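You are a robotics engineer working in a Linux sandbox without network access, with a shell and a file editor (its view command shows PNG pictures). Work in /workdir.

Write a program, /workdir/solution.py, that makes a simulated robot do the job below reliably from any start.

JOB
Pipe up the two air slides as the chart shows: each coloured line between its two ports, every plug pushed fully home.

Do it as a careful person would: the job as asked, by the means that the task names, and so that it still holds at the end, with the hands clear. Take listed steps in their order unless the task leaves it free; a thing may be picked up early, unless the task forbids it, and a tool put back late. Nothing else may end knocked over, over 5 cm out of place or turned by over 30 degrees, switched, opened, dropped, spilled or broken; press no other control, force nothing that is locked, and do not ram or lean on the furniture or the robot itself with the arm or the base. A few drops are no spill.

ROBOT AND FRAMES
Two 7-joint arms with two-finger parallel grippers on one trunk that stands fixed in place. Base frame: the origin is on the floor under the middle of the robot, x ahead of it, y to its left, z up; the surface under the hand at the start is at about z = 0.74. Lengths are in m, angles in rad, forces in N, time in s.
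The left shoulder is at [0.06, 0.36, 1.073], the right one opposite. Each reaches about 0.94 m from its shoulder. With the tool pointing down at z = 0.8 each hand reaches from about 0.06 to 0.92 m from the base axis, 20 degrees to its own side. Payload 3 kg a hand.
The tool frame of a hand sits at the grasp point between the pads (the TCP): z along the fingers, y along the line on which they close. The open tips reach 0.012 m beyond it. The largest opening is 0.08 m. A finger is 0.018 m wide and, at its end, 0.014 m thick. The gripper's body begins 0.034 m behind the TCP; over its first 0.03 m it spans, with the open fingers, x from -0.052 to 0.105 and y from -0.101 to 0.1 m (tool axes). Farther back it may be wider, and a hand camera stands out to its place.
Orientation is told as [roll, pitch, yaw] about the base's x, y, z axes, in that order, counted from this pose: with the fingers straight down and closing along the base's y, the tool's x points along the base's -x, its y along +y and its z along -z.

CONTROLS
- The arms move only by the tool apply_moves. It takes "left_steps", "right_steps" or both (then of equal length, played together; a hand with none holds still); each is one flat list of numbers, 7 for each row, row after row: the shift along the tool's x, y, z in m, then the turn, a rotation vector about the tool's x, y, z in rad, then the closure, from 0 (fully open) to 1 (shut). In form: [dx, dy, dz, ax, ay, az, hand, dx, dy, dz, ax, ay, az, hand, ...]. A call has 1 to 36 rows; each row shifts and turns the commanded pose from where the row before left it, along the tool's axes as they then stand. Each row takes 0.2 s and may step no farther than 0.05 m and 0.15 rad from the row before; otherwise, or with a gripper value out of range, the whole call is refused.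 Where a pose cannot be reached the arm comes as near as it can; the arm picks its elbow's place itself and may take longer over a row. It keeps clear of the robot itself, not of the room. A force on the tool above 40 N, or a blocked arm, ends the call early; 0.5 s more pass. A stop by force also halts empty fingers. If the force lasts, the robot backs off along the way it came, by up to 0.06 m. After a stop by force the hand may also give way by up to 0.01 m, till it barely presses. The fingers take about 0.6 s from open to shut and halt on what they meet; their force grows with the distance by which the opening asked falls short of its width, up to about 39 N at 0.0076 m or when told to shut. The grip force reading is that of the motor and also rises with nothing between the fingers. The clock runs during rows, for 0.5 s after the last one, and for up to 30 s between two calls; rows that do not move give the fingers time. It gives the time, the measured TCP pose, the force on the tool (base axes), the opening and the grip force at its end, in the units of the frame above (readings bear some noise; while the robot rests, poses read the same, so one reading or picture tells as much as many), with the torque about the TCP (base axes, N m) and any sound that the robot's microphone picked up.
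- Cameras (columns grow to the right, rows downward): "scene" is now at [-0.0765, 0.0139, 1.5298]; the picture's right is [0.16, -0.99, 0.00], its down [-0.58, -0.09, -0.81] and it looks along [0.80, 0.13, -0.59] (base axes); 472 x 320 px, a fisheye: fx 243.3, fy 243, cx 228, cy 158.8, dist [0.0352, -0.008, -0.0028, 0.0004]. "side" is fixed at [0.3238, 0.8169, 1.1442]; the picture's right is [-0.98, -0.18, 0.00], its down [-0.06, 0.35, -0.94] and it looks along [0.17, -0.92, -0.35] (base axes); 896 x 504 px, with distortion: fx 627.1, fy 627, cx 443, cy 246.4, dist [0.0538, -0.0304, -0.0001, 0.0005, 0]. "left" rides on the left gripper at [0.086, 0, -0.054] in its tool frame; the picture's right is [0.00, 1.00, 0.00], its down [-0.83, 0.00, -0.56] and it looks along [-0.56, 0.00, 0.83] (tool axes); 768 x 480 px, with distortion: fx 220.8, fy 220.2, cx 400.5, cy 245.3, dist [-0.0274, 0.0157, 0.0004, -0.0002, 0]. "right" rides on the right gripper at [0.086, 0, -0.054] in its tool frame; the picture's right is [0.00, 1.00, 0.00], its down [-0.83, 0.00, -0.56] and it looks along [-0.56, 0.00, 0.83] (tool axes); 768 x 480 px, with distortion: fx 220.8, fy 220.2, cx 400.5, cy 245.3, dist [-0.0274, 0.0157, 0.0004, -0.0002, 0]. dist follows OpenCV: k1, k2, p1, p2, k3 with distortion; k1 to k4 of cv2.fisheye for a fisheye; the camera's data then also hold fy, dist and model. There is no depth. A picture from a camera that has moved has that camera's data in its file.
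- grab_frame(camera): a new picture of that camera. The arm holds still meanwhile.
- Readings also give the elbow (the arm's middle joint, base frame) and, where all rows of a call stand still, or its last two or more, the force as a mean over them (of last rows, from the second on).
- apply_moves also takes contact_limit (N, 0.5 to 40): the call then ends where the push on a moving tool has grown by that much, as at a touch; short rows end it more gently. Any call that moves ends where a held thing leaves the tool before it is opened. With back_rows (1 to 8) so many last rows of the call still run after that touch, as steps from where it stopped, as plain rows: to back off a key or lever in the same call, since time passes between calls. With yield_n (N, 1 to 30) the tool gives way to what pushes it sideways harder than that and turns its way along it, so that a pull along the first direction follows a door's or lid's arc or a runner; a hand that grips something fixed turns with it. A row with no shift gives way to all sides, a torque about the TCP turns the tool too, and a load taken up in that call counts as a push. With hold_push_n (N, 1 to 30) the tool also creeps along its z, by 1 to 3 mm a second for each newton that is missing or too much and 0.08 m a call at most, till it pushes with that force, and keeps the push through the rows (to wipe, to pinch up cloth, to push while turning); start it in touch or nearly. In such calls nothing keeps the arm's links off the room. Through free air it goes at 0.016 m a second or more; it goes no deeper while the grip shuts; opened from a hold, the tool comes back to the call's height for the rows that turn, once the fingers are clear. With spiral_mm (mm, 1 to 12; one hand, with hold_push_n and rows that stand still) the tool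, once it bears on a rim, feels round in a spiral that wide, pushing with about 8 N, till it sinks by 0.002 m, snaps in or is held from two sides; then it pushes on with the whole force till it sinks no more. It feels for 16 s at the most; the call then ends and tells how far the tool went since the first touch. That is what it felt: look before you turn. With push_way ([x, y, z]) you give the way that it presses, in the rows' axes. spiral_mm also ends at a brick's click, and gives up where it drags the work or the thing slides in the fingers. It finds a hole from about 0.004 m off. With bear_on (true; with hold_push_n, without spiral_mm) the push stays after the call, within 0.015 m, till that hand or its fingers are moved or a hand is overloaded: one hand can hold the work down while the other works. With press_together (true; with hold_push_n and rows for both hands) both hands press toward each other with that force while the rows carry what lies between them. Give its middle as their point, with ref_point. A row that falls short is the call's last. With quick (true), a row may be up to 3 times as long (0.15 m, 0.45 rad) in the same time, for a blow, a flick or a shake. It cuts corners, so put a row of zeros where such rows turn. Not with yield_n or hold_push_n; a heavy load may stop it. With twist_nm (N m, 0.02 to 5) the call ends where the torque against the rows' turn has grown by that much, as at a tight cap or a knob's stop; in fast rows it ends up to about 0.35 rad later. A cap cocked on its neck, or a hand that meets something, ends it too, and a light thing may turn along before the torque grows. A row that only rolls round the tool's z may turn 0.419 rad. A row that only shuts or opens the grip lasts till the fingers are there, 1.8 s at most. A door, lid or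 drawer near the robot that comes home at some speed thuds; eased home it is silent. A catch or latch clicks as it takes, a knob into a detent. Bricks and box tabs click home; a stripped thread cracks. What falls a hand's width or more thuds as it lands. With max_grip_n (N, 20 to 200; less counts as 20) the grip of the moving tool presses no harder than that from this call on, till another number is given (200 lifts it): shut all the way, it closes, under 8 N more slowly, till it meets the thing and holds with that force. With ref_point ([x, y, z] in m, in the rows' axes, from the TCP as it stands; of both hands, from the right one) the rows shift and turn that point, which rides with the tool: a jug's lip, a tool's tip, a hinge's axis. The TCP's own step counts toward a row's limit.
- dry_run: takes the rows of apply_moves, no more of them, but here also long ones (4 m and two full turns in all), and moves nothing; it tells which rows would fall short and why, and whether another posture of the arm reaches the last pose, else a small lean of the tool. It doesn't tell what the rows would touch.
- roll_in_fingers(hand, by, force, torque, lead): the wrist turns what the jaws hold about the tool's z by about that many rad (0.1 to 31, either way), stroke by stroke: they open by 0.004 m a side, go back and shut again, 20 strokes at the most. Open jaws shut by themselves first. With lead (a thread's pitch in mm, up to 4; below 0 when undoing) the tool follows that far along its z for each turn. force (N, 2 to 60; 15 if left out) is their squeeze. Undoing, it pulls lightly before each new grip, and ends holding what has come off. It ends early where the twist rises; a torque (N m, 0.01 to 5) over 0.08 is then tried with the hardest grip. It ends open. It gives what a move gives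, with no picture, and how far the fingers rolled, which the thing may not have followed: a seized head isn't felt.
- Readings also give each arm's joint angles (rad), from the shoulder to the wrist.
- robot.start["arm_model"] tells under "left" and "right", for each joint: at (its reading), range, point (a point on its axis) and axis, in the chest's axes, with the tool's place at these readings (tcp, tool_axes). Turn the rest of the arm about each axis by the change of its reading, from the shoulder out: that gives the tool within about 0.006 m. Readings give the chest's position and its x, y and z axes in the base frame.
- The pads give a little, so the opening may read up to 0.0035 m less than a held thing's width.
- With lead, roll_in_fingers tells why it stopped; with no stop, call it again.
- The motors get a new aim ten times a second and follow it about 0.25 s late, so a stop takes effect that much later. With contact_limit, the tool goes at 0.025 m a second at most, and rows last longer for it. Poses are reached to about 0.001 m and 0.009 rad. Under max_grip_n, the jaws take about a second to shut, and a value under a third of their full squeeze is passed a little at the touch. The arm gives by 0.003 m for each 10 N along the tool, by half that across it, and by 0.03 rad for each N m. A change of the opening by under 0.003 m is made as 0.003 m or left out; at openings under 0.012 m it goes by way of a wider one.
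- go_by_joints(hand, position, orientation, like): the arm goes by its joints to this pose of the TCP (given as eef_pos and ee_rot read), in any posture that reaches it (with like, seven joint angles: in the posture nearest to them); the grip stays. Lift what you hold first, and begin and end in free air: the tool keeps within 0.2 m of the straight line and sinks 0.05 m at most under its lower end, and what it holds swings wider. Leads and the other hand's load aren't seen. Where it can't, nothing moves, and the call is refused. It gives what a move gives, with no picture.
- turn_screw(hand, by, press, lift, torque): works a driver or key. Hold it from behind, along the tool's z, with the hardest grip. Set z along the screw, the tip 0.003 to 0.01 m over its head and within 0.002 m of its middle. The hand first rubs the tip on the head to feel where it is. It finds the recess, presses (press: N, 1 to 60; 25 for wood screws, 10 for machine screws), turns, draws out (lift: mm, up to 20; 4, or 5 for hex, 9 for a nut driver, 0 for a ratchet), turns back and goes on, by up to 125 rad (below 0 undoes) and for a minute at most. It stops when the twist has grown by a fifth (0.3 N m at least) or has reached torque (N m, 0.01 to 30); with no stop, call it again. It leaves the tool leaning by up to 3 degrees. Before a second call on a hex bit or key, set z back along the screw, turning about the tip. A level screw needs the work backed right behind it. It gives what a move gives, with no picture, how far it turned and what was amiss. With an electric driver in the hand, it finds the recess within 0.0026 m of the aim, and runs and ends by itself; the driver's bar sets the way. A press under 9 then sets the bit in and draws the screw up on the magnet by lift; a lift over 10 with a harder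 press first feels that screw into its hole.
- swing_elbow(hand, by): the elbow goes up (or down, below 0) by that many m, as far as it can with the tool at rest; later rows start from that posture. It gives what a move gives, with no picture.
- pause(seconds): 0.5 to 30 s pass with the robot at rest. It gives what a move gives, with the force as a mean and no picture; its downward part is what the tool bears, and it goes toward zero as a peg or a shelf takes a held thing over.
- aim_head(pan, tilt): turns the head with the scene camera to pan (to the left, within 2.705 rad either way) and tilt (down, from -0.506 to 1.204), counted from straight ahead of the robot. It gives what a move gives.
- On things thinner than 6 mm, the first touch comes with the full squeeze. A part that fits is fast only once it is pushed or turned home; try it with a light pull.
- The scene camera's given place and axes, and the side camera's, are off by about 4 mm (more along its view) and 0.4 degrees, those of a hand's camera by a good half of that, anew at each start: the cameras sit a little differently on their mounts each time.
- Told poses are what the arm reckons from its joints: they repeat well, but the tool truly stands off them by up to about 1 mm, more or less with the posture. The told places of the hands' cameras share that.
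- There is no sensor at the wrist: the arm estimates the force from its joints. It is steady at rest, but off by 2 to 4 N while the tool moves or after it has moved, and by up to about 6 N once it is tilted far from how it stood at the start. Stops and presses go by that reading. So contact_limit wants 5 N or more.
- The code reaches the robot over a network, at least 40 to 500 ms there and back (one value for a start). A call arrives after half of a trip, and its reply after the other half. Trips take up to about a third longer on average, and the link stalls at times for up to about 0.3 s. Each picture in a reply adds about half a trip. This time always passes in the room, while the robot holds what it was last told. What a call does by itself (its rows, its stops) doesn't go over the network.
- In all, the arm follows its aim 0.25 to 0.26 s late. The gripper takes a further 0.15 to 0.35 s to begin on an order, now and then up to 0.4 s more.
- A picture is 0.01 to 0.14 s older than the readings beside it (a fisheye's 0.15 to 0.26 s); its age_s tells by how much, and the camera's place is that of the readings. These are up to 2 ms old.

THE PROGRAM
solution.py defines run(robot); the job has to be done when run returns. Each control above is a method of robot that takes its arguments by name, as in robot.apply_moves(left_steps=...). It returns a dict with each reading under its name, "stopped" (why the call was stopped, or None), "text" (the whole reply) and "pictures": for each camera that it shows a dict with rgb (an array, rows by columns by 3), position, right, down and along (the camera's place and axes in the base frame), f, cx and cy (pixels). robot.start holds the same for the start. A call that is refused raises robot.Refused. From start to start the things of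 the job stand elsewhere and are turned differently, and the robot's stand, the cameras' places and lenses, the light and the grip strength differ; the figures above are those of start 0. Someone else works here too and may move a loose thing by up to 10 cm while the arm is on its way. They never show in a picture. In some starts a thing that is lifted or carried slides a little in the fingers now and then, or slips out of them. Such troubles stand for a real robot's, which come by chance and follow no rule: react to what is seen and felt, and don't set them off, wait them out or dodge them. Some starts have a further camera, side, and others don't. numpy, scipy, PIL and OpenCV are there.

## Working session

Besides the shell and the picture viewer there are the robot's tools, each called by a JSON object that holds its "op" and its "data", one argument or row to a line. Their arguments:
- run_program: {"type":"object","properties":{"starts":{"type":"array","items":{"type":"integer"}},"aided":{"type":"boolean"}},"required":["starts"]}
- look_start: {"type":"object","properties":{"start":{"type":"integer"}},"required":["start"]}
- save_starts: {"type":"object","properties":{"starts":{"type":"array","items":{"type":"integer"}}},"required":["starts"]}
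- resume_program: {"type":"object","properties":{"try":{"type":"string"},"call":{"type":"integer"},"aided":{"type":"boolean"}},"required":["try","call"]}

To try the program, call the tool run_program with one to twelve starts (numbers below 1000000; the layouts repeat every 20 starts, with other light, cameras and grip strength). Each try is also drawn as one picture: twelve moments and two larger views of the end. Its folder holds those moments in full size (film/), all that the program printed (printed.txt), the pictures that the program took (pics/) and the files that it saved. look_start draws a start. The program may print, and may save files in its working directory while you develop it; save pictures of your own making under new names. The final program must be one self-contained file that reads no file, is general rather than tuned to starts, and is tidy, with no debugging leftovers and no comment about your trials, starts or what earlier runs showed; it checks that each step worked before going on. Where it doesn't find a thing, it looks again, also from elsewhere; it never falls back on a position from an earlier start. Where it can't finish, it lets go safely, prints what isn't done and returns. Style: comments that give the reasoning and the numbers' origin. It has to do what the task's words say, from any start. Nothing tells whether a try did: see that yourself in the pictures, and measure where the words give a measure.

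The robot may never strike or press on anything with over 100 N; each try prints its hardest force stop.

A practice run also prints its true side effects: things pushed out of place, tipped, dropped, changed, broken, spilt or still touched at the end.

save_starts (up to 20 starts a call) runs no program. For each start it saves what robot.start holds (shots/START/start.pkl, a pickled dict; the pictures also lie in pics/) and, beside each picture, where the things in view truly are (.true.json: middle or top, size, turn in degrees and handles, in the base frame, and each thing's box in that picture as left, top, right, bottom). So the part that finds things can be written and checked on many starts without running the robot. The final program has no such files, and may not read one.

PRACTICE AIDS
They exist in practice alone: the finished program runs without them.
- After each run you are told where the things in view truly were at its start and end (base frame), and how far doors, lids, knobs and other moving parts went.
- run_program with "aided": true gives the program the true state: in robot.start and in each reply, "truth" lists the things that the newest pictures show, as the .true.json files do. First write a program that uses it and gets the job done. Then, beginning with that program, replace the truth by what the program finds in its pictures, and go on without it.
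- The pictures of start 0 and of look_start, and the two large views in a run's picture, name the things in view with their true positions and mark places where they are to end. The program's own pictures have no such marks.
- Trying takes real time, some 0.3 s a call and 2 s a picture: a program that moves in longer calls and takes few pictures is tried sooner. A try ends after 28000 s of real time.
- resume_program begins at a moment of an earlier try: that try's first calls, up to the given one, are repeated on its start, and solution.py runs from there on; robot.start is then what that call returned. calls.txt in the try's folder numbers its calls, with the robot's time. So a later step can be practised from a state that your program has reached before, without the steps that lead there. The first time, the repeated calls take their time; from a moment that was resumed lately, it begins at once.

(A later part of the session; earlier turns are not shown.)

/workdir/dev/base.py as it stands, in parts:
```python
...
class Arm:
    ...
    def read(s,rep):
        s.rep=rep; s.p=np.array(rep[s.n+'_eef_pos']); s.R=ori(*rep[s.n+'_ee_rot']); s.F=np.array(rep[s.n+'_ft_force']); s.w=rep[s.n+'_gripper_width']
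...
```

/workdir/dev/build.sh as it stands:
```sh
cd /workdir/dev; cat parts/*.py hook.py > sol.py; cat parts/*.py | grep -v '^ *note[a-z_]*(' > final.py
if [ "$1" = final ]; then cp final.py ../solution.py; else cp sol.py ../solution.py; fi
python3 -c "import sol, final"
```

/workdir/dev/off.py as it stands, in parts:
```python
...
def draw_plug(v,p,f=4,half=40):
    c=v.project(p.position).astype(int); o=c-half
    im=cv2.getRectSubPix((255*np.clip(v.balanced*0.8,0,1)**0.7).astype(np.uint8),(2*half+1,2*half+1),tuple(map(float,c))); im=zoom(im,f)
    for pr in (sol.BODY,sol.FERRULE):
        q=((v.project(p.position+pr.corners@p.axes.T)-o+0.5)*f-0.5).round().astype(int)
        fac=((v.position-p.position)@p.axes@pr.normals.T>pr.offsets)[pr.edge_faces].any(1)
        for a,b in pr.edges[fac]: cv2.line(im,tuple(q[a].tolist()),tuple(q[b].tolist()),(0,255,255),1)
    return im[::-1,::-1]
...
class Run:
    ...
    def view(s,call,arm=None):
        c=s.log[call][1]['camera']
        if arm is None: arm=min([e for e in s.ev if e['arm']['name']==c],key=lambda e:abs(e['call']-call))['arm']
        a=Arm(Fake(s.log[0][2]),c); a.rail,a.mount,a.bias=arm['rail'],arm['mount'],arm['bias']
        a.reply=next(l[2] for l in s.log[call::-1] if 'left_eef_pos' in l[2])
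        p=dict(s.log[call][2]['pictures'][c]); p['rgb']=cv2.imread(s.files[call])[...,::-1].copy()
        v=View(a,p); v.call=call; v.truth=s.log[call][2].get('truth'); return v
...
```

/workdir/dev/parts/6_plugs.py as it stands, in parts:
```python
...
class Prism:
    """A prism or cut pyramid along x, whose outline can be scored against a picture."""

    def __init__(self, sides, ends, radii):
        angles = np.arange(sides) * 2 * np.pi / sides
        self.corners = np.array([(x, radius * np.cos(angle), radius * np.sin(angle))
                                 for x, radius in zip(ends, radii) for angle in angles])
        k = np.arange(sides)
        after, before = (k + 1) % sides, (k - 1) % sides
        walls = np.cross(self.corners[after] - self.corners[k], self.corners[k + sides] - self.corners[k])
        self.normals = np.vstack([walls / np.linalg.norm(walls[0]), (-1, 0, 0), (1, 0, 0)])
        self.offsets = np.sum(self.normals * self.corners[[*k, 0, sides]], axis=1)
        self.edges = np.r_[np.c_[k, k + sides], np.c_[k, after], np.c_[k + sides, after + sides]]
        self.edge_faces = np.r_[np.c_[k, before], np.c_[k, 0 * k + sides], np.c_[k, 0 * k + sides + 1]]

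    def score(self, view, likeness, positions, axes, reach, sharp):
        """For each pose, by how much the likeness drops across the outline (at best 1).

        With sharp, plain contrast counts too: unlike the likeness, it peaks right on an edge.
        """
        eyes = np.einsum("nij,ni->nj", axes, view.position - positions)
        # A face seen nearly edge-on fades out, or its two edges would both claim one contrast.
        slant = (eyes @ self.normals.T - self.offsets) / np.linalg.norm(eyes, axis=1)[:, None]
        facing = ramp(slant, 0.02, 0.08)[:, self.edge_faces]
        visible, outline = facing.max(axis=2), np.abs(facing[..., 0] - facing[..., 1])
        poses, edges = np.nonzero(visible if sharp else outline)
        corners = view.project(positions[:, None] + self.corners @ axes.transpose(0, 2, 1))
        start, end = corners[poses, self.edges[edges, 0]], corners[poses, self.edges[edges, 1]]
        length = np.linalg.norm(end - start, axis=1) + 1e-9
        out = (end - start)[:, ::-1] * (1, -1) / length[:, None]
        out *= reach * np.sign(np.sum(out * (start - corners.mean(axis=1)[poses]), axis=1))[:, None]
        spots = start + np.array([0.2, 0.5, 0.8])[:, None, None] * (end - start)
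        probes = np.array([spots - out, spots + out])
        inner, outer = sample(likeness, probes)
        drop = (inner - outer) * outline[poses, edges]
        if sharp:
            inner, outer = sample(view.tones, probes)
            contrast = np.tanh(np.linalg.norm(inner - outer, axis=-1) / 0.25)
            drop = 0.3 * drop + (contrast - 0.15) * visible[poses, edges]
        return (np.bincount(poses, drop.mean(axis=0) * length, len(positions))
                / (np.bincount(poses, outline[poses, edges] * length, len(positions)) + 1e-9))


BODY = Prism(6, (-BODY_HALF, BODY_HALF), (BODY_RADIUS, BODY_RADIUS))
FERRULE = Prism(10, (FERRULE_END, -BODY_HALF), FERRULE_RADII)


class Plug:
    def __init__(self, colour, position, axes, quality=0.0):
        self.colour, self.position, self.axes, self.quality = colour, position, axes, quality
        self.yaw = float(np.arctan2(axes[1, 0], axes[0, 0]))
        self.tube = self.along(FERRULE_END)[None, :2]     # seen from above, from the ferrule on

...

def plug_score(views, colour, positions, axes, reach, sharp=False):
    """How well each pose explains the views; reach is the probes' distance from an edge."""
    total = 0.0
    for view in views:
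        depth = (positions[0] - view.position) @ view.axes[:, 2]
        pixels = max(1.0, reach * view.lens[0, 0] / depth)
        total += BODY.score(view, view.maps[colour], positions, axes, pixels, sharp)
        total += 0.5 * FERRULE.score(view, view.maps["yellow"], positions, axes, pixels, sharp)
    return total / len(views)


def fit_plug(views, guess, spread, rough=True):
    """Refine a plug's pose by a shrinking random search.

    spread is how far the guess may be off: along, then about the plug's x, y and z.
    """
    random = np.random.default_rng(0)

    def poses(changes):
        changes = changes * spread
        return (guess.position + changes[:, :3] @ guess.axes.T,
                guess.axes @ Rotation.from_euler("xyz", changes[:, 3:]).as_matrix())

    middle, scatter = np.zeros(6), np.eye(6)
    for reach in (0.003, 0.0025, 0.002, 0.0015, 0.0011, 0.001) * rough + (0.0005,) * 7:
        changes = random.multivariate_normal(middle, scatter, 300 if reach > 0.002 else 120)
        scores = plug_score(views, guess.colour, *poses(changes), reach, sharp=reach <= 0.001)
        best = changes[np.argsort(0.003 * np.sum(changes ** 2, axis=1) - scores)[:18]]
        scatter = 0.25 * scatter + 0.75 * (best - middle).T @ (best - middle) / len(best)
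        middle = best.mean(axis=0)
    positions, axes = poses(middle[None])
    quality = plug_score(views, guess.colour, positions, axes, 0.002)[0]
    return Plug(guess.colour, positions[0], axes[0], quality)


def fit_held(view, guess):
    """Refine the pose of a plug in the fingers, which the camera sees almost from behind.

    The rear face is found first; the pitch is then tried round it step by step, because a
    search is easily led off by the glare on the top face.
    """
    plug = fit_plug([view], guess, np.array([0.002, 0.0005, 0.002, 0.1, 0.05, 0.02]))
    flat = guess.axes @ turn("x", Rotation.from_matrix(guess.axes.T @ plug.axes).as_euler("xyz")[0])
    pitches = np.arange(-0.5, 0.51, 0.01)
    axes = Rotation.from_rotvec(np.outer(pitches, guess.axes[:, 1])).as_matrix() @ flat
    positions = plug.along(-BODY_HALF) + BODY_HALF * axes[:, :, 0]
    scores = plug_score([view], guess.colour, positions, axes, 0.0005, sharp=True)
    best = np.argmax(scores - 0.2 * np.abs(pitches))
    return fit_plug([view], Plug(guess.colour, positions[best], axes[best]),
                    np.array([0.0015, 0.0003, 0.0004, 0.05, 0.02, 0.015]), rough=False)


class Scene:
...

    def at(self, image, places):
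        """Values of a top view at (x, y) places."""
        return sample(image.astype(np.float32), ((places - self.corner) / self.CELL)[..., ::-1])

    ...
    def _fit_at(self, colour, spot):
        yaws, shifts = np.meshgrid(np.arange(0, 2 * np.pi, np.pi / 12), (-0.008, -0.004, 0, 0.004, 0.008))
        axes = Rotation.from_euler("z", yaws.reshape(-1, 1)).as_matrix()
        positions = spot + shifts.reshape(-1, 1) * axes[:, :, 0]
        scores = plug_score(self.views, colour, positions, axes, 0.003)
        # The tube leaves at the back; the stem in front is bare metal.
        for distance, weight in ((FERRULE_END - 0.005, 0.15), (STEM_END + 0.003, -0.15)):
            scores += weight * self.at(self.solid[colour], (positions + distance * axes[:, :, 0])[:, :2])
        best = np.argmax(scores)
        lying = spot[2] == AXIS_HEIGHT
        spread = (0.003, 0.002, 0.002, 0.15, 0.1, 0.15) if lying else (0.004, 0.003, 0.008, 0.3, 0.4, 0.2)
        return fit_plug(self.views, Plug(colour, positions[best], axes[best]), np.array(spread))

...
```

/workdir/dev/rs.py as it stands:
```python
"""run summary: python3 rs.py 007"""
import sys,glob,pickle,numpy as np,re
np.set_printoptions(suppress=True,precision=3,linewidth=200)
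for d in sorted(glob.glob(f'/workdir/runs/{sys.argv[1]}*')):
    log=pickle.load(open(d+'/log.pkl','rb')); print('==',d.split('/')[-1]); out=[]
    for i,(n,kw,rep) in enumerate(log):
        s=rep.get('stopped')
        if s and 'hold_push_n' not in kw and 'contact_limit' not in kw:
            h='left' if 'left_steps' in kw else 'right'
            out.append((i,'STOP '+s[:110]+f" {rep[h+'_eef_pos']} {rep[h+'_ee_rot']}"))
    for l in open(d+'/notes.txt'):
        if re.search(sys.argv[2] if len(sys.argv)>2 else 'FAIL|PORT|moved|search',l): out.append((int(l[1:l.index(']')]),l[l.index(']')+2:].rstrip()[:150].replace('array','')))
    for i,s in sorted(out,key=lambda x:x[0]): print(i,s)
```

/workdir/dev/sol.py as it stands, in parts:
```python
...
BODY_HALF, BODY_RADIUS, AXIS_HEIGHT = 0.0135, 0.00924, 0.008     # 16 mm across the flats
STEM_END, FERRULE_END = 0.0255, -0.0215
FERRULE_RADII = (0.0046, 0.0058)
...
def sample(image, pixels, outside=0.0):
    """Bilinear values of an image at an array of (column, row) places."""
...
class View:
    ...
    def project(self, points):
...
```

View /workdir/dev/a.png

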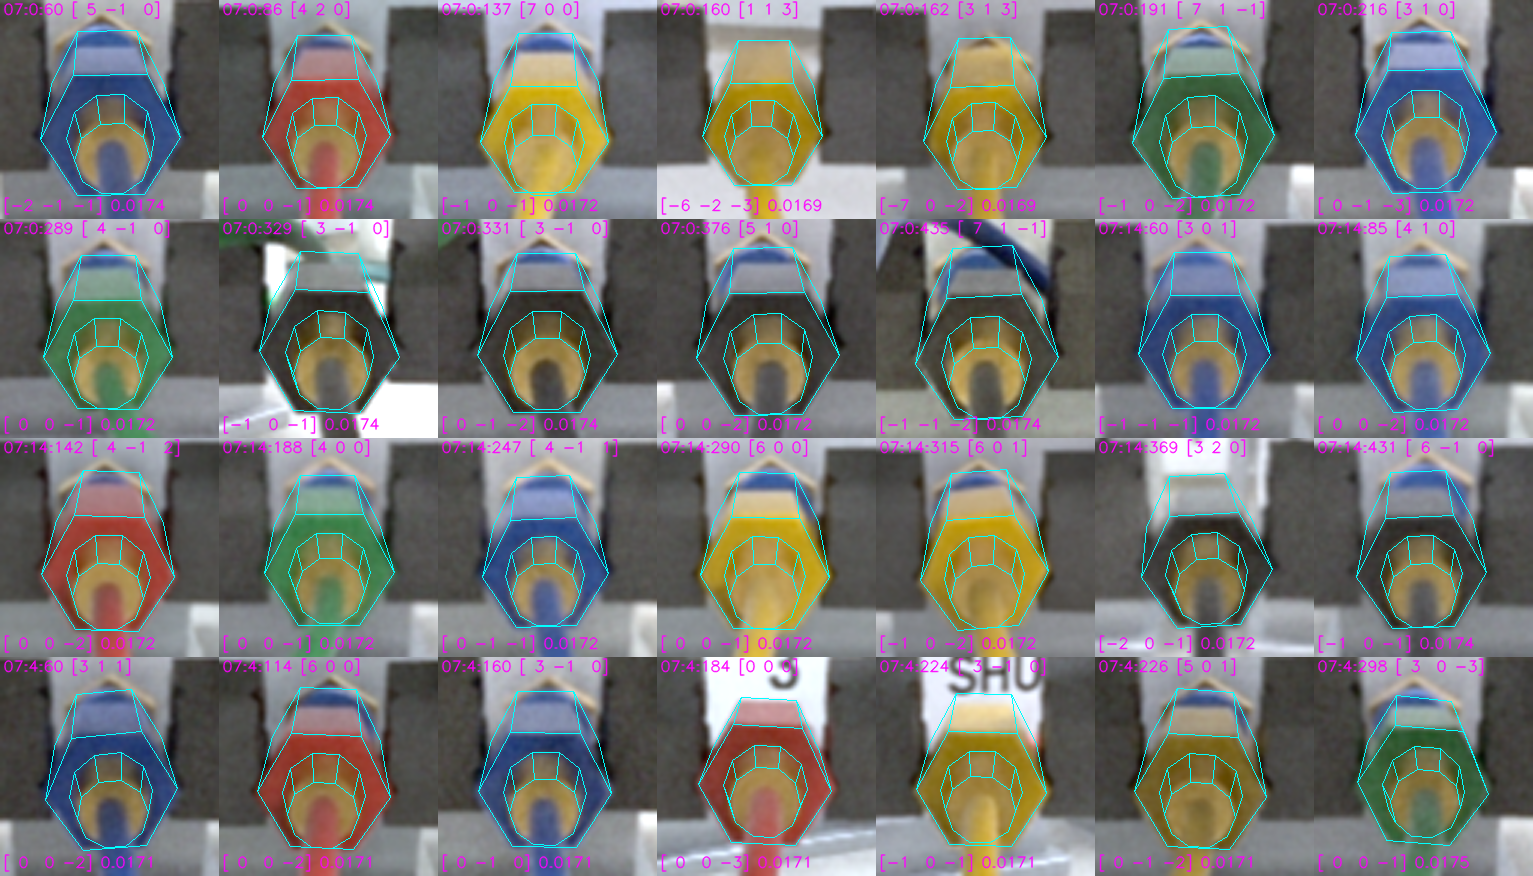

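```bash
cd /workdir/dev; python3 - <<'EOF'
p='parts/6_plugs.py'; s=open(p).read()
s=s.replace('''    def __init__(self, sides, ends, radii):
''','''    def __init__(self, sides, ends, radii, rear_only):
''')
s=s.replace('''        self.edges = np.r_[''','''        if rear_only:
            self.offsets[:sides] = np.inf
        self.edges = np.r_[''')
a=s.index("        # A face seen nearly edge-on"); b=s.index("        corners = view.project(positions[:, None]")
s=s[:a]+'''        facing = (eyes @ self.normals.T > self.offsets)[:, self.edge_faces]
        outline = facing[..., 0] != facing[..., 1]
        poses, edges = np.nonzero(facing.any(axis=2) if sharp else outline)
'''+s[b:]
s=s.replace('''            contrast = np.tanh(np.linalg.norm(inner - outer, axis=-1) / 0.25)
            drop = 0.3 * drop + (contrast - 0.15) * visible[poses, edges]
''','''            drop = 0.3 * drop + np.tanh(np.linalg.norm(inner - outer, axis=-1) / 0.25)
''')
s=s.replace("walls / np.linalg.norm(walls[0])","walls")
s=s.replace('''BODY = Prism(6, (-BODY_HALF, BODY_HALF), (BODY_RADIUS, BODY_RADIUS))
FERRULE = Prism(10, (FERRULE_END, -BODY_HALF), FERRULE_RADII)
''','''WHOLE_PLUG, REAR_FACES = ((Prism(6, (-BODY_HALF, BODY_HALF), (BODY_RADIUS, BODY_RADIUS), rear_only),
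                           Prism(10, (FERRULE_END, -BODY_HALF), FERRULE_RADII, rear_only))
                          for rear_only in (False, True))
''')
s=s.replace("def plug_score(views, colour, positions, axes, reach, sharp=False):","def plug_score(views, colour, positions, axes, reach, sharp=False, model=WHOLE_PLUG):")
s=s.replace("    total = 0.0\n    for view in views:","    (body, ferrule), total = model, 0.0\n    for view in views:").replace("BODY.score","body.score").replace("FERRULE.score","ferrule.score")
s=s.replace("def fit_plug(views, guess, spread, rough=True):","def fit_plug(views, guess, spread, model=WHOLE_PLUG, rough=True):")
s=s.replace("reach, sharp=reach <= 0.001)","reach, reach <= 0.001, model)").replace("positions, axes, 0.002)[0]","positions, axes, 0.002, False, model)[0]")
s=s.replace('''    The rear face is found first; the pitch is then tried round it step by step, because a
    search is easily led off by the glare on the top face.
''','''    The top face glares and has the collar behind it, so only the rear faces are used: the
    body's gives the place, and the ferrule's offset from it gives the pitch.
''')
s=s.replace("np.array([0.002, 0.0005, 0.002, 0.1, 0.05, 0.02]))","(0.002, 0.0005, 0.002, 0.1, 0.05, 0.02), REAR_FACES)")
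s=s.replace("positions, axes, 0.0005, sharp=True)","positions, axes, 0.0005, True, REAR_FACES)")
s=s.replace("np.array([0.0015, 0.0003, 0.0004, 0.05, 0.02, 0.015]), rough=False)","(0.0015, 0.0003, 0.0004, 0.05, 0.02, 0.015), REAR_FACES, rough=False)")
s=s.replace('''        yaws, shifts = np.meshgrid(''','''        views = self.best_views(spot)
        yaws, shifts = np.meshgrid(''')
s=s.replace("scores = plug_score(self.views, colour,","scores = plug_score(views, colour,").replace("return fit_plug(self.views, Plug(colour, positions[best], axes[best]), np.array(spread))","return fit_plug(views, Plug(colour, positions[best], axes[best]), spread)")
s=s.replace('''    def at(self, image, places):''','''    def best_views(self, place):
        """The two or three views that show a place best."""
        def badness(view):
            around = place + 0.015 * np.array([(1, 1, 0), (1, -1, 0), (-1, 1, 0), (-1, -1, 0)])
            return np.linalg.norm((view.position - place)[:2]) + 1 - sample(view.unhidden, view.project(around)).mean()
        views = sorted(self.views, key=badness)
        return views[:2] + [view for view in views[2:3] if badness(view) < 0.15]

    def at(self, image, places):''')
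open(p,'w').write(s)
s=open('off.py').read().replace("for pr in (sol.BODY,sol.FERRULE):","for pr in sol.WHOLE_PLUG:"); open('off.py','w').write(s)
EOF
sh build.sh; time python3 t12.py '008*'
```

```text
132 [ 1.2 -0.1  0.5  1.5 -0.3  0. ] [1.  0.6 0.5 0.7 0.7 0. ] [1.6 0.8 0.7 1.3 0.7 0.8] 7 guess [ 0.1 -0.  -0.1 -0.1] [0.9 0.6 0.6 0.3]
real	0m11.898s
user	0m11.841s
sys	0m0.213s
```

View /workdir/dev/a.png

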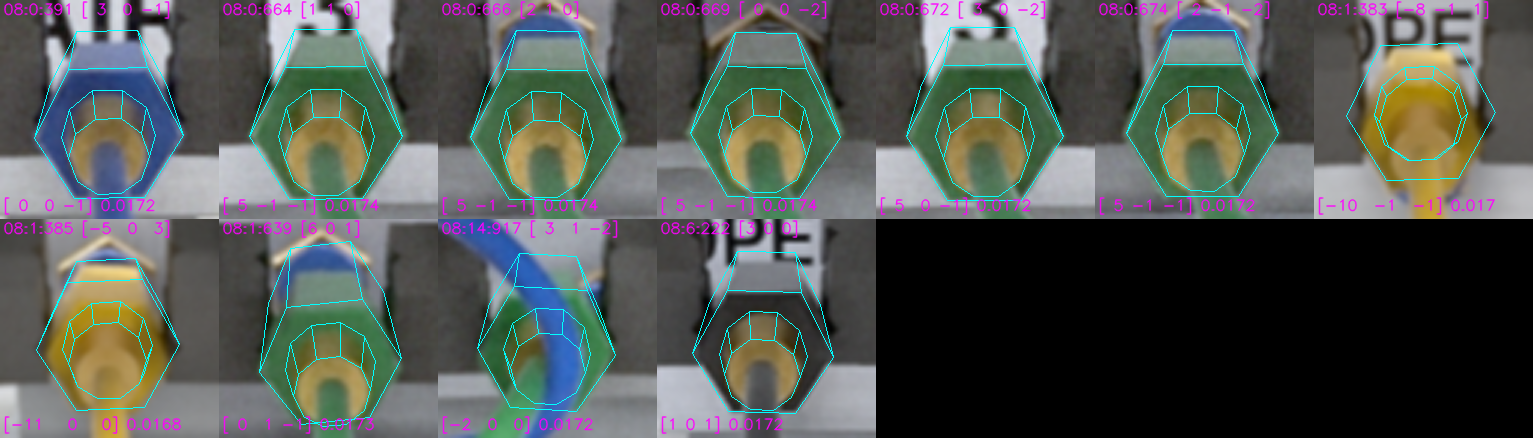

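```bash
cd /workdir/dev; python3 - <<'EOF'
s=open('rs.py').read()
s=s.replace("    for l in open(d+'/notes.txt'):","""        h=[l for l in rep.get('text','').split('\\n') if 'heard' in l and l!='heard: snap']
        if h: out.append((i,' '.join(h)))
    for l in open(d+'/notes.txt'):""").replace("s[:110]","s[11:75]")
open('rs.py','w').write(s)
EOF
python3 rs.py 008_start7 'FAIL|PORT|spot|NOSNAP|untw' | cut -c1-135 | head -36;  python3 rs.py 008_start6 'FAIL|PORT|spot|NOSNAP|untw' | cut -c1-135 | tail -14; python3 rs.py 008_start14 'FAIL|PORT|spot|NOSNAP' | cut -c1-135 | tail -22
```

```text
== 008_start7
49 PORT 6 left blue [-0.12   -0.1081  0.008 ] -0.02 q 1.15 body 0.0 [0.0172 0.0172] 0.0 yaw -0.02 0
75 PORT 4 left green [-0.0924  0.076   0.008 ] 0.46 q 0.94 body 0.0 [0.0172 0.0172] 0.0 yaw 0.46 0
101 PORT 3 left yellow [-0.1403  0.2433  0.008 ] -0.45 q 0.66 body 0.32 [0.0214 0.0174] 0.0 yaw -0.75 0
144 PORT 0 left yellow [-0.0735  0.2576  0.008 ] -0.3 q 0.53 body 5.84 [0.0172 0.0132] 0.05 yaw -0.3 0
152 PORT 7 right blue [-0.1305 -0.1914  0.008 ] -1.01 q 1.16 body 0.0 [0.0172 0.0172] 0.0 yaw -1.01 0
184 PORT 8 right black [-0.0831 -0.3453  0.008 ] 0.04 q 0.94 body 0.0 [0.0172 0.0172] 0.0 yaw 0.04 0
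210 FAIL 0 no grip is within reach
226 PORT 9 right green [-0.0519 -0.0063  0.008 ] 0.5 q 1.04 body 0.16 [0.0214 0.0174] 0.0 yaw 0.2 0
227 STOP row 4 (right hand): the force on the tool passed its limit at 46 [0.513, 0.0956, 0.8713] [0.049, 0.173, -0.061]
227 FAIL 9 something is in the way over the plug
243 PORT 1 left red [-0.0448  0.253   0.008 ] -0.23 q 0.9 body 0.66 [0.0187 0.0187] 0.03 yaw -0.13 0
251 PORT 9 right green [-0.0521 -0.0056  0.008 ] 0.53 q 1.16 body 0.54 [0.0214 0.0174] 0.0 yaw 0.23 0
252 STOP row 5 (right hand): the force on the tool passed its limit at 43 [0.5077, 0.0995, 0.8676] [0.056, 0.005, -0.008]
252 FAIL 9 something is in the way over the plug
255 STOP row 3 (left hand): the force on the tool passed its limit at 40  [0.4959, 0.0957, 0.9099] [0.052, -0.007, 0.002]
261 FAIL 1 no grip is within reach
265 STOP row 3 (right hand): the force on the tool passed its limit at 48 [0.4994, 0.1091, 0.8858] [0.061, 0.024, -0.014]
267 STOP row 3 (right hand): the force on the tool passed its limit at 54 [0.4886, 0.1293, 0.8826] [0.082, 0.103, -0.046]
269 STOP row 3 (right hand): the force on the tool passed its limit at 66 [0.4641, 0.1623, 0.8801] [0.108, 0.162, -0.082]
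298 PORT 2 left red [-0.0475  0.1685  0.008 ] 0.29 q 1.0 body 2.79 [0.0225 0.0215] 0.0 yaw -0.11 0
354 STOP row 12 (right hand): the force on the tool passed its limit at 5 [0.4313, 0.0868, 0.8743] [-0.003, 0.375, -0.019]
375 FAIL 1 no grip is within reach
462 STOP row 12 (right hand): the force on the tool passed its limit at 4 [0.4231, 0.0702, 0.8739] [0.022, 0.401, -0.01]
532 STOP row 12 (right hand): the force on the tool passed its limit at 5 [0.4155, 0.0878, 0.8729] [0.031, 0.403, -0.025]
534 STOP row 3 (right hand): the force on the tool passed its limit at 48 [0.4155, 0.1039, 0.8719] [0.04, 0.407, -0.042]
536 STOP row 3 (right hand): the force on the tool passed its limit at 57 [0.4057, 0.1287, 0.8711] [0.075, 0.4, -0.089]
538 STOP row 2 (right hand): the force on the tool passed its limit at 58 [0.4208, 0.1394, 0.8707] [0.049, 0.391, -0.026]
544 STOP row 4 (right hand): the force on the tool passed its limit at 46 [0.4731, 0.2097, 0.8723] [-0.024, 0.41, -0.091]
546 STOP row 3 (left hand): the force on the tool passed its limit at 40  [0.4579, 0.1993, 0.8729] [-0.028, 0.393, -0.08]
548 STOP row 3 (right hand): the force on the tool passed its limit at 61 [0.4407, 0.2067, 0.8725] [-0.022, 0.391, -0.113]
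550 STOP row 3 (right hand): the force on the tool passed its limit at 45 [0.444, 0.2327, 0.8731] [-0.016, 0.392, -0.073]
556 STOP row 4 (right hand): the force on the tool passed its limit at 46 [0.4365, 0.2456, 0.8754] [0.009, 0.393, -0.067]
558 STOP row 2 (left hand): the force on the tool passed its limit at 46  [0.43, 0.257, 0.8764] [0.003, 0.382, -0.059]
560 STOP row 3 (right hand): the force on the tool passed its limit at 50 [0.418, 0.2675, 0.876] [0.0, 0.372, -0.089]
583 untwist left [-0.796, 0.422, 0.89, 2.297, 2.862, -0.567, -3.04]
461 PORT 6 right blue [-0.1399 -0.0326  0.008 ] 0.54 q 1.17 body 0.0 [0.0172 0.0172] 0.0 yaw 0.54 0
487 PORT 4 right green [-0.077   0.0056  0.008 ] 1.0 q 1.1 body 0.24 [0.0225 0.0225] 0.0 yaw 0.6 0
513 PORT 5 right black [-0.0658 -0.2383  0.008 ] -0.65 q 0.84 body 0.51 [0.0225 0.0195] 0.03 yaw -0.25 0
517 FAIL 5 the plug has been moved
520 untwist right [0.396, 0.216, -0.843, 2.187, 0.218, 0.824, -0.583]
521 untwisted [-0.396, 0.141, -0.035, 2.196, 0.01, 0.803, -0.436]
528 PORT 3 left yellow [-0.078   0.2781  0.008 ] -0.38 q 0.6 body 0.03 [0.0172 0.0132] 0.0 yaw -0.38 0
555 PORT 0 left yellow [-0.064  0.359  0.008] 0.51 q 0.65 body 0.47 [0.0214 0.0214] 0.0 yaw 0.21 0
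582 PORT 5 right black [-0.0293 -0.2299  0.008 ] -0.24 q 0.81 body 0.75 [0.0201 0.0201] 0.0 yaw -0.04 0
589 PORT 5 right black [-0.0293 -0.2294  0.008 ] -0.22 q 0.84 body 0.61 [0.0201 0.0201] 0.0 yaw -0.02 0
597 STOP row 5 (right hand): the force on the tool passed its limit at 49 [0.6758, -0.3175, 0.7884] [0.005, -0.389, -0.009]
598 heard: pop
615 heard: thud
616 FAIL check 8
198 PORT 1 left red [-0.093   0.0958  0.008 ] -1.36 q 1.17 tube 1.19 [0.011 0.011] 0.0 yaw -1.14 0
204 spot [-0.1154  0.1861] 0.093 [ 0.2635 -0.12    0.3061 -0.1491]
217 PORT 0 left yellow [-0.0696  0.3736  0.008 ] -1.89 q 0.59 tube 1.03 [0.011 0.011] 0.0 yaw 1.34 0
224 PORT 4 left green [-0.0429  0.0362  0.008 ] -0.03 q 1.05 body 0.0 [0.0172 0.0172] 0.0 yaw -0.03 0
302 PORT 0 left yellow [-0.0707  0.3739  0.008 ] -1.87 q 0.58 tube 1.03 [0.011 0.011] 0.0 yaw 1.36 0
309 PORT 3 left yellow [-0.0844  0.3167  0.008 ] -1.75 q 0.55 tube 3.92 [0.015 0.015] 0.0 yaw -1.17 0
317 PORT 5 right black [-0.086  -0.2036  0.008 ] 0.15 q 0.88 body 0.0 [0.0172 0.0172] 0.0 yaw 0.15 0
538 FAIL 9 no grip is within reach
738 PORT 1 left red [-0.0497  0.2034  0.008 ] -0.52 q 1.21 body 0.13 [0.0214 0.0214] 0.0 yaw -0.22 0
834 PORT 9 left green [-0.0395 -0.0479  0.008 ] 0.06 q 0.7 body 1.29 [0.0147 0.0187] 0.0 yaw -0.04 0
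905 PORT 9 left green [-0.0392 -0.0483  0.008 ] 0.02 q 0.77 body 1.19 [0.0147 0.0187] 0.0 yaw -0.08 0
922 NOSNAP 9
941 STOP row 2 (left hand): the force on the tool passed its limit at 57  [0.5452, -0.0021, 0.8684] [-0.044, 0.394, -0.042]
943 STOP row 2 (left hand): the force on the tool passed its limit at 48  [0.5415, 0.0049, 0.8652] [-0.061, 0.389, -0.068]
945 STOP row 5 (left hand): the force on the tool passed its limit at 51  [0.5432, 0.1073, 0.8678] [-0.108, 0.366, -0.082]
945 heard: pop
947 STOP row 2 (left hand): the force on the tool passed its limit at 46  [0.5433, 0.1114, 0.8675] [-0.145, 0.351, -0.114]
949 STOP row 7 (left hand): the force on the tool passed its limit at 62  [0.5274, 0.1884, 0.9498] [-0.009, 0.009, -0.017]
949 heard: pop
997 PORT 0 left yellow [-0.0693  0.3737  0.008 ] -1.9 q 0.58 tube 1.03 [0.011 0.011] 0.0 yaw 1.33 0
1014 FAIL check 6
1014 FAIL check 7
```

```bash
cd /workdir/dev; ls; wc -l parts/*; cat build.sh; cat parts/1_head.py parts/2_view.py parts/3_arm.py
```

```text
a.png
b.png
base.py
build.sh
cal0.pkl
cam.py
collect_run.py
final.py
held.py
hook.py
off.py
parts
rs.py
scenes.png
seq.py
sol.py
t1.py
t10.py
t11.py
t12.py
t13.py
t14.py
t15.py
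t2.py
t3.py
t4.py
t5.py
t6.py
t7.py
t8.py
t9.py
wr0.png
wr1.png
   83 parts/1_head.py
   94 parts/2_view.py
  129 parts/3_arm.py
  112 parts/4_rail.py
   63 parts/5_chart.py
  256 parts/6_plugs.py
  195 parts/7_plan.py
  343 parts/9_run.py
 1275 total
cd /workdir/dev; cat parts/*.py hook.py > sol.py; cat parts/*.py | grep -v '^ *note[a-z_]*(' > final.py
if [ "$1" = final ]; then cp final.py ../solution.py; else cp sol.py ../solution.py; fi
python3 -c "import sol, final"
"""Pipe up the two air slides as the chart shows.

The hand cameras find the row of ten ports, read the chart behind it and map the loose
lines.  The plugs are then taken one at a time, in an order that keeps the others
uncovered, measured in the fingers, pushed home and tried with a light pull.

Once the ports are found, all places are in the rail frame: its origin lies on the bench
under the middle of the row, level with the ports' mouths; x points into the ports, y to
the left and z up.  Units are m, rad and N.
"""
import contextlib
import itertools
from collections import Counter, namedtuple
from functools import cached_property, lru_cache

import cv2
import numpy as np
from scipy import ndimage
from scipy.optimize import least_squares
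from scipy.spatial import cKDTree
from scipy.spatial.transform import Rotation

# --- The parts, as measured in calibrated close-ups -----------------------------------
PORT_NAMES = ("slide A OPEN", "slide A SHUT", "valve 1", "valve 2", "valve 3", "valve 4",
              "valve P", "supply AIR", "slide B OPEN", "slide B SHUT")
PORT_HEIGHT = 0.046
PORTS = np.array([(0.0, y, PORT_HEIGHT) for y in
                  (0.293, 0.237, 0.145, 0.095, 0.045, -0.005, -0.055, -0.145, -0.237, -0.293)])
COLLAR_INNER, COLLAR_OUTER = 0.0045, 0.0085      # radii of a port's blue ring
# A plug is a hexagonal body with a stem in front and a brass ferrule behind.  Its pose is
# that of the body's middle, with x toward the stem.
BODY_HALF, BODY_RADIUS, AXIS_HEIGHT = 0.0135, 0.00924, 0.008     # 16 mm across the flats
STEM_END, FERRULE_END = 0.0255, -0.0215
FERRULE_RADII = (0.0046, 0.0058)
HOME = PORTS - (BODY_HALF - 0.0013, 0, 0)        # a plug that is home presses its collar in
TUBE_LENGTH, TUBE_STEP = 0.39, 0.008             # a tube's course is kept in such steps

# Hues (degrees) of the lines once the bench is balanced to grey; black goes by darkness.
HUES = {"yellow": 45.0, "red": 3.0, "green": 134.0, "blue": 223.0}
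COLOURS = (*HUES, "black")

# --- The robot, from its description ---------------------------------------------------
BENCH_Z = 0.74                                   # rough; the ports tell it exactly
MAX_OPENING = 0.08
TOOL_DOWN = np.diag([-1.0, 1.0, -1.0])
CAMERA_POSITION = np.array([0.086, 0.0, -0.054])                  # in the tool frame
CAMERA_AXES = np.array([(0, 1, 0), (-0.8268, 0, -0.5625), (-0.5625, 0, 0.8268)]).T
PAD_MIDDLE = (0.0047, 0.0021)    # of a dark finger pad: outward of its face, beyond the TCP
FINGER_HALF_WIDTH, FINGER_THICKNESS, FINGER_REACH = 0.009, 0.014, 0.012
SHOULDER = np.array([0.06, 0.36, 1.073])         # the left one
WRIST_BACK, WRIST_REACH = 0.207, 0.77            # from the TCP; from the shoulder, elbow still bent
SIDES = {"left": 1.0, "right": -1.0}
# Leaning back this far keeps the gripper's body off the solenoids and the regulator's knob
# at a port, and still keeps the hand camera 2 cm above the bench when a plug is picked up.
LEAN = 0.42


class Failure(Exception):
    """A step that could not be done."""


def turn(axis, angle):
    return Rotation.from_euler(axis, angle).as_matrix()


def tool_axes(lean=0.0, yaw=0.0):
    """Fingers down, their tips swung forward by lean, the whole turned by yaw."""
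    return turn("z", yaw) @ turn("y", -lean) @ TOOL_DOWN


def ramp(value, low, high):
    return np.clip((value - low) / (high - low), 0.0, 1.0)


def sample(image, pixels, outside=0.0):
    """Bilinear values of an image at an array of (column, row) places."""
    flat = np.clip(pixels, -1e4, 1e4).astype(np.float32).reshape(-1, 2)
    count = len(flat)
    flat = np.resize(flat, (count // 1024 + 1, 1024, 2))     # remap takes no long rows
    values = cv2.remap(image, flat, None, cv2.INTER_LINEAR, borderValue=outside)
    return values.reshape(-1, *image.shape[2:])[:count].reshape(pixels.shape[:-1] + image.shape[2:])


# ======================================================================================
# Pictures
# ======================================================================================
class View:
    """One picture of a hand camera, placed by its arm's current calibration."""

    def __init__(self, arm, picture):
        self.arm = arm
        self.rgb = np.asarray(picture["rgb"])
        self.told_position = np.array(picture["position"], float)
        told = np.array([picture["right"], picture["down"], picture["along"]], float).T
        self.told_axes = Rotation.from_matrix(told).as_matrix()
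        self.lens = np.array([[picture["f"], 0, picture["cx"]],
                              [0, picture.get("fy", picture["f"]), picture["cy"]], [0, 0, 1.0]])
        self.dist = np.array(picture.get("dist", np.zeros(5)), float)
        tool = self.told_axes @ CAMERA_AXES.T
        self.told_tool = self.told_position - tool @ CAMERA_POSITION, tool
        self.bias = arm.told_pose()[0] - self.told_tool[0]
        self.opening = arm.opening
        self.place()

    def place(self):
        shift, twist = self.arm.mount[:3], self.arm.mount[3:]
        self.position, self.axes = self.arm.to_rail(
            self.told_position + self.arm.bias + self.told_axes @ shift,
            self.told_axes @ Rotation.from_rotvec(twist).as_matrix())
        self.tool = self.arm.to_rail(self.told_tool[0] + self.arm.bias, self.told_tool[1])

    def project(self, points):
        local = (np.asarray(points) - self.position) @ self.axes
        k1, k2, p1, p2, k3 = self.dist
        depth = np.maximum(local[..., 2], 1e-3)
        x, y = local[..., 0] / depth, local[..., 1] / depth
        r2 = np.minimum(x * x + y * y, 9.0)       # far outside the picture the lens model fails
        gain = 1 + r2 * (k1 + r2 * (k2 + r2 * k3))
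        u = x * gain + 2 * p1 * x * y + p2 * (r2 + 2 * x * x)
        v = y * gain + p1 * (r2 + 2 * y * y) + 2 * p2 * x * y
        return np.stack([self.lens[0, 0] * u + self.lens[0, 2],
                         self.lens[1, 1] * v + self.lens[1, 2]], -1)

    def rays(self, pixels):
        flat = cv2.undistortPointsIter(np.asarray(pixels, float).reshape(-1, 1, 2), self.lens,
                                       self.dist, None, None, (cv2.TERM_CRITERIA_COUNT, 30, 0))
        return np.c_[flat.reshape(-1, 2), np.ones(len(flat))] @ self.axes.T

    def at_height(self, pixels, height):
        """Where the pixels' rays come down to a height (very far off if they never do)."""
        rays = self.rays(pixels)
        return self.position + rays * (height - self.position[2]) / np.minimum(rays[:, 2:], -1e-3)

    @cached_property
    def unhidden(self):
        """1 where the picture shows the room, 0 where it shows the gripper itself."""
        position, axes = self.tool
        half = self.opening / 2
        parts = [list(itertools.product((-0.025, 0.025), (-0.12, 0.12), (-0.031, -0.08)))]
        for side in (-1, 1):                      # a finger thickens from 14 mm to 26 mm
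            parts.append([(x, side * (half + y), z) for x in (-0.011, 0.011)
                          for y, z in ((-0.002, 0.014), (0.016, 0.014), (0.0, -0.04), (0.03, -0.04))])
        mask = np.ones(self.rgb.shape[:2], np.float32)
        for corners in parts:
            pixels = self.project(position + np.array(corners) @ axes.T)
            cv2.fillConvexPoly(mask, cv2.convexHull(pixels.astype(np.int32)), 0.0)
        return mask

    @cached_property
    def balanced(self):
        """The picture with the bench under the camera taken as white."""
        rows, columns = np.mgrid[4:self.rgb.shape[0]:8, 4:self.rgb.shape[1]:8].reshape(2, -1)
        rays = self.rays(np.c_[columns, rows])
        steepness = -rays[:, 2] / np.linalg.norm(rays, axis=1)
        bench = steepness >= np.quantile(steepness, 0.75)
        white = np.median(self.rgb[rows[bench], columns[bench]], axis=0)
        return cv2.GaussianBlur((self.rgb / np.maximum(white, 1)).astype(np.float32), (0, 0), 0.6)

    @cached_property
    def tones(self):
        """The balanced picture with its shadows opened up, for finding edges."""
        return np.sqrt(self.balanced)

    @cached_property
    def maps(self):
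        """For each colour, how much each pixel looks like it (0 to 1)."""
        hue, saturation, value = cv2.split(cv2.cvtColor(self.balanced, cv2.COLOR_RGB2HSV))
        vivid = ramp(saturation, 0.15, 0.5) * ramp(saturation * value, 0.04, 0.1)
        maps = {}
        for colour, middle in HUES.items():
            off = np.abs((hue - middle + 180) % 360 - 180)
            maps[colour] = vivid * ramp(off, 26.0, 16.0)
        around = cv2.morphologyEx(value, cv2.MORPH_CLOSE, np.ones((61, 61), np.uint8))
        maps["black"] = ramp(value / (around + 1e-3), 0.75, 0.4) * (1 - vivid)
        return {name: (image * self.unhidden).astype(np.float32) for name, image in maps.items()}


# ======================================================================================
# Arms
# ======================================================================================
class Arm:
    """One arm, moved in the rail frame as its own camera sees it."""

    def __init__(self, robot, name):
        self.robot, self.name, self.side = robot, name, SIDES[name]
        self.rail = np.array([0.0, 0.0, BENCH_Z, 0.0])    # origin and yaw in the base frame
        self.mount = np.zeros(6)                          # the camera's shift and twist
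        self.bias = np.zeros(3)                           # told tool less told camera places
        self.reply = robot.start
        # Rows count from the commanded pose, which the readings do not tell, so it is kept.
        self.aim = self.told_pose()
        self.closure = float(np.clip(1 - self.opening / MAX_OPENING, 0, 1))
        self.heard_pop = False                            # a plug was pulled out of its port

    @property
    def opening(self):
        return self.reply[self.name + "_gripper_width"]

    @property
    def force(self):
        return np.array(self.reply[self.name + "_ft_force"]) @ turn("z", self.rail[3])

    def heard(self, sound):
        return any("heard" in line and sound in line for line in self.reply["text"].splitlines())

    def told_pose(self):
        return (np.array(self.reply[self.name + "_eef_pos"], float),
                turn("xyz", self.reply[self.name + "_ee_rot"]) @ TOOL_DOWN)

    def pose(self):
        return self.to_rail(*self.told_pose())

    def to_rail(self, position, axes):
        back = turn("z", -self.rail[3])
        return back @ (position - self.rail[:3]), back @ axes

    def to_base(self, position, axes):
        forth = turn("z", self.rail[3])
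        return self.rail[:3] + forth @ np.asarray(position, float), forth @ axes

    def _rows(self, poses, step):
        """Rows for straight legs through the poses, and the commanded pose after each."""
        position, axes = self.aim
        rows, aims = [], []
        for pose in poses:
            goal, goal_axes = self.to_base(*pose)
            shift, swing = goal - position, Rotation.from_matrix(axes.T @ goal_axes).as_rotvec()
            count = max(1, int(np.ceil(max(np.linalg.norm(shift) / step, np.linalg.norm(swing) / 0.14))))
            for _ in range(count):
                rows.append([*(axes.T @ shift / count), *(swing / count), self.closure])
                position = position + shift / count
                axes = axes @ Rotation.from_rotvec(swing / count).as_matrix()
                aims.append((position, axes))
        return rows, aims

    def _steps(self, rows):
        return {self.name + "_steps": [float(number) for row in rows for number in row]}

    def move(self, *poses, step=0.045, opening=None, **options):
        """Go through (position, axes) poses; False if something stopped the tool."""
        if opening is not None:
            self.closure = 1 - opening / MAX_OPENING
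        rows, aims = self._rows(poses, step)
        for first in range(0, len(rows), 36):
            self.reply = self.robot.apply_moves(**self._steps(rows[first:first + 36]), **options)
            self.heard_pop |= self.heard("pop")
            if self.reply["stopped"] or "out of reach" in self.reply["text"]:
                self.aim = self.told_pose()
                return False
            self.aim = aims[first:first + 36][-1]
        return True

    def stretch(self, position, axes):
        """How far the wrist is from the shoulder in a pose."""
        position, axes = self.to_base(position, axes)
        return np.linalg.norm(position - WRIST_BACK * axes[:, 2] - SHOULDER * (1, self.side, 1))

    def reaches(self, *poses):
        rows, _ = self._rows(poses, 0.1)
        return "every row is in reach" in self.robot.dry_run(**self._steps(rows))["text"]

    def stay(self, count, **options):
        """Rows that stand still, to work the fingers or to push."""
        return self.move(*[self.to_rail(*self.aim)] * count, **options)

    def shift(self, offset, **options):
        position, axes = self.to_rail(*self.aim)
        return self.move((position + offset, axes), **options)

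    def look(self):
        return View(self, self.robot.grab_frame(camera=self.name)["pictures"][self.name])

    def look_from(self, position, axes):
        # Still rows let the arm settle, since a picture is older than the pose told with it.
        self.move(*[(position, axes)] * 2, opening=MAX_OPENING)
        return self.look()

    def look_down(self, x, y):
        """A picture from 0.21 m over (x, y); the finger tips then pass over all the blocks."""
        position, axes = np.array([x + 0.058, y, 0.135]), tool_axes(-0.4)
        while self.stretch(position, axes) > WRIST_REACH and position[0] > x - 0.15:
            position[0] -= 0.01
        return self.look_from(position, axes)

    @property
    def twisted(self):
        """Whether the elbow, which drifts from move to move, has swung far to one side."""
        return abs(self.reply[self.name + "_joint angles"][2]) > 0.8

    def park(self):
        """Up and out to its own side, clear of the other arm, and with the elbow upright."""
        position, _ = self.pose()
        self.move(((min(position[0], -0.1), position[1], 0.22), tool_axes()),
                  self.to_rail(np.array([0.56, self.rail[1] + 0.5 * self.side, BENCH_Z + 0.22]), tool_axes()))
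        if self.twisted:
            position, _ = self.told_pose()
            swing = -np.arctan2(*(position - SHOULDER * (1, self.side, 1))[1::-1])
            note('untwist', self.name, self.reply[self.name + "_joint angles"])
            with contextlib.suppress(self.robot.Refused):
                self.reply = self.robot.go_by_joints(
                    hand=self.name, position=position.tolist(), orientation=[0.0, 0.0, 0.0],
                    like=[float(swing), 0.2, 0.0, 2.2, 0.0, 0.8, float(swing)])
                self.aim = self.told_pose()
            note('untwisted', self.reply[self.name + "_joint angles"])
```

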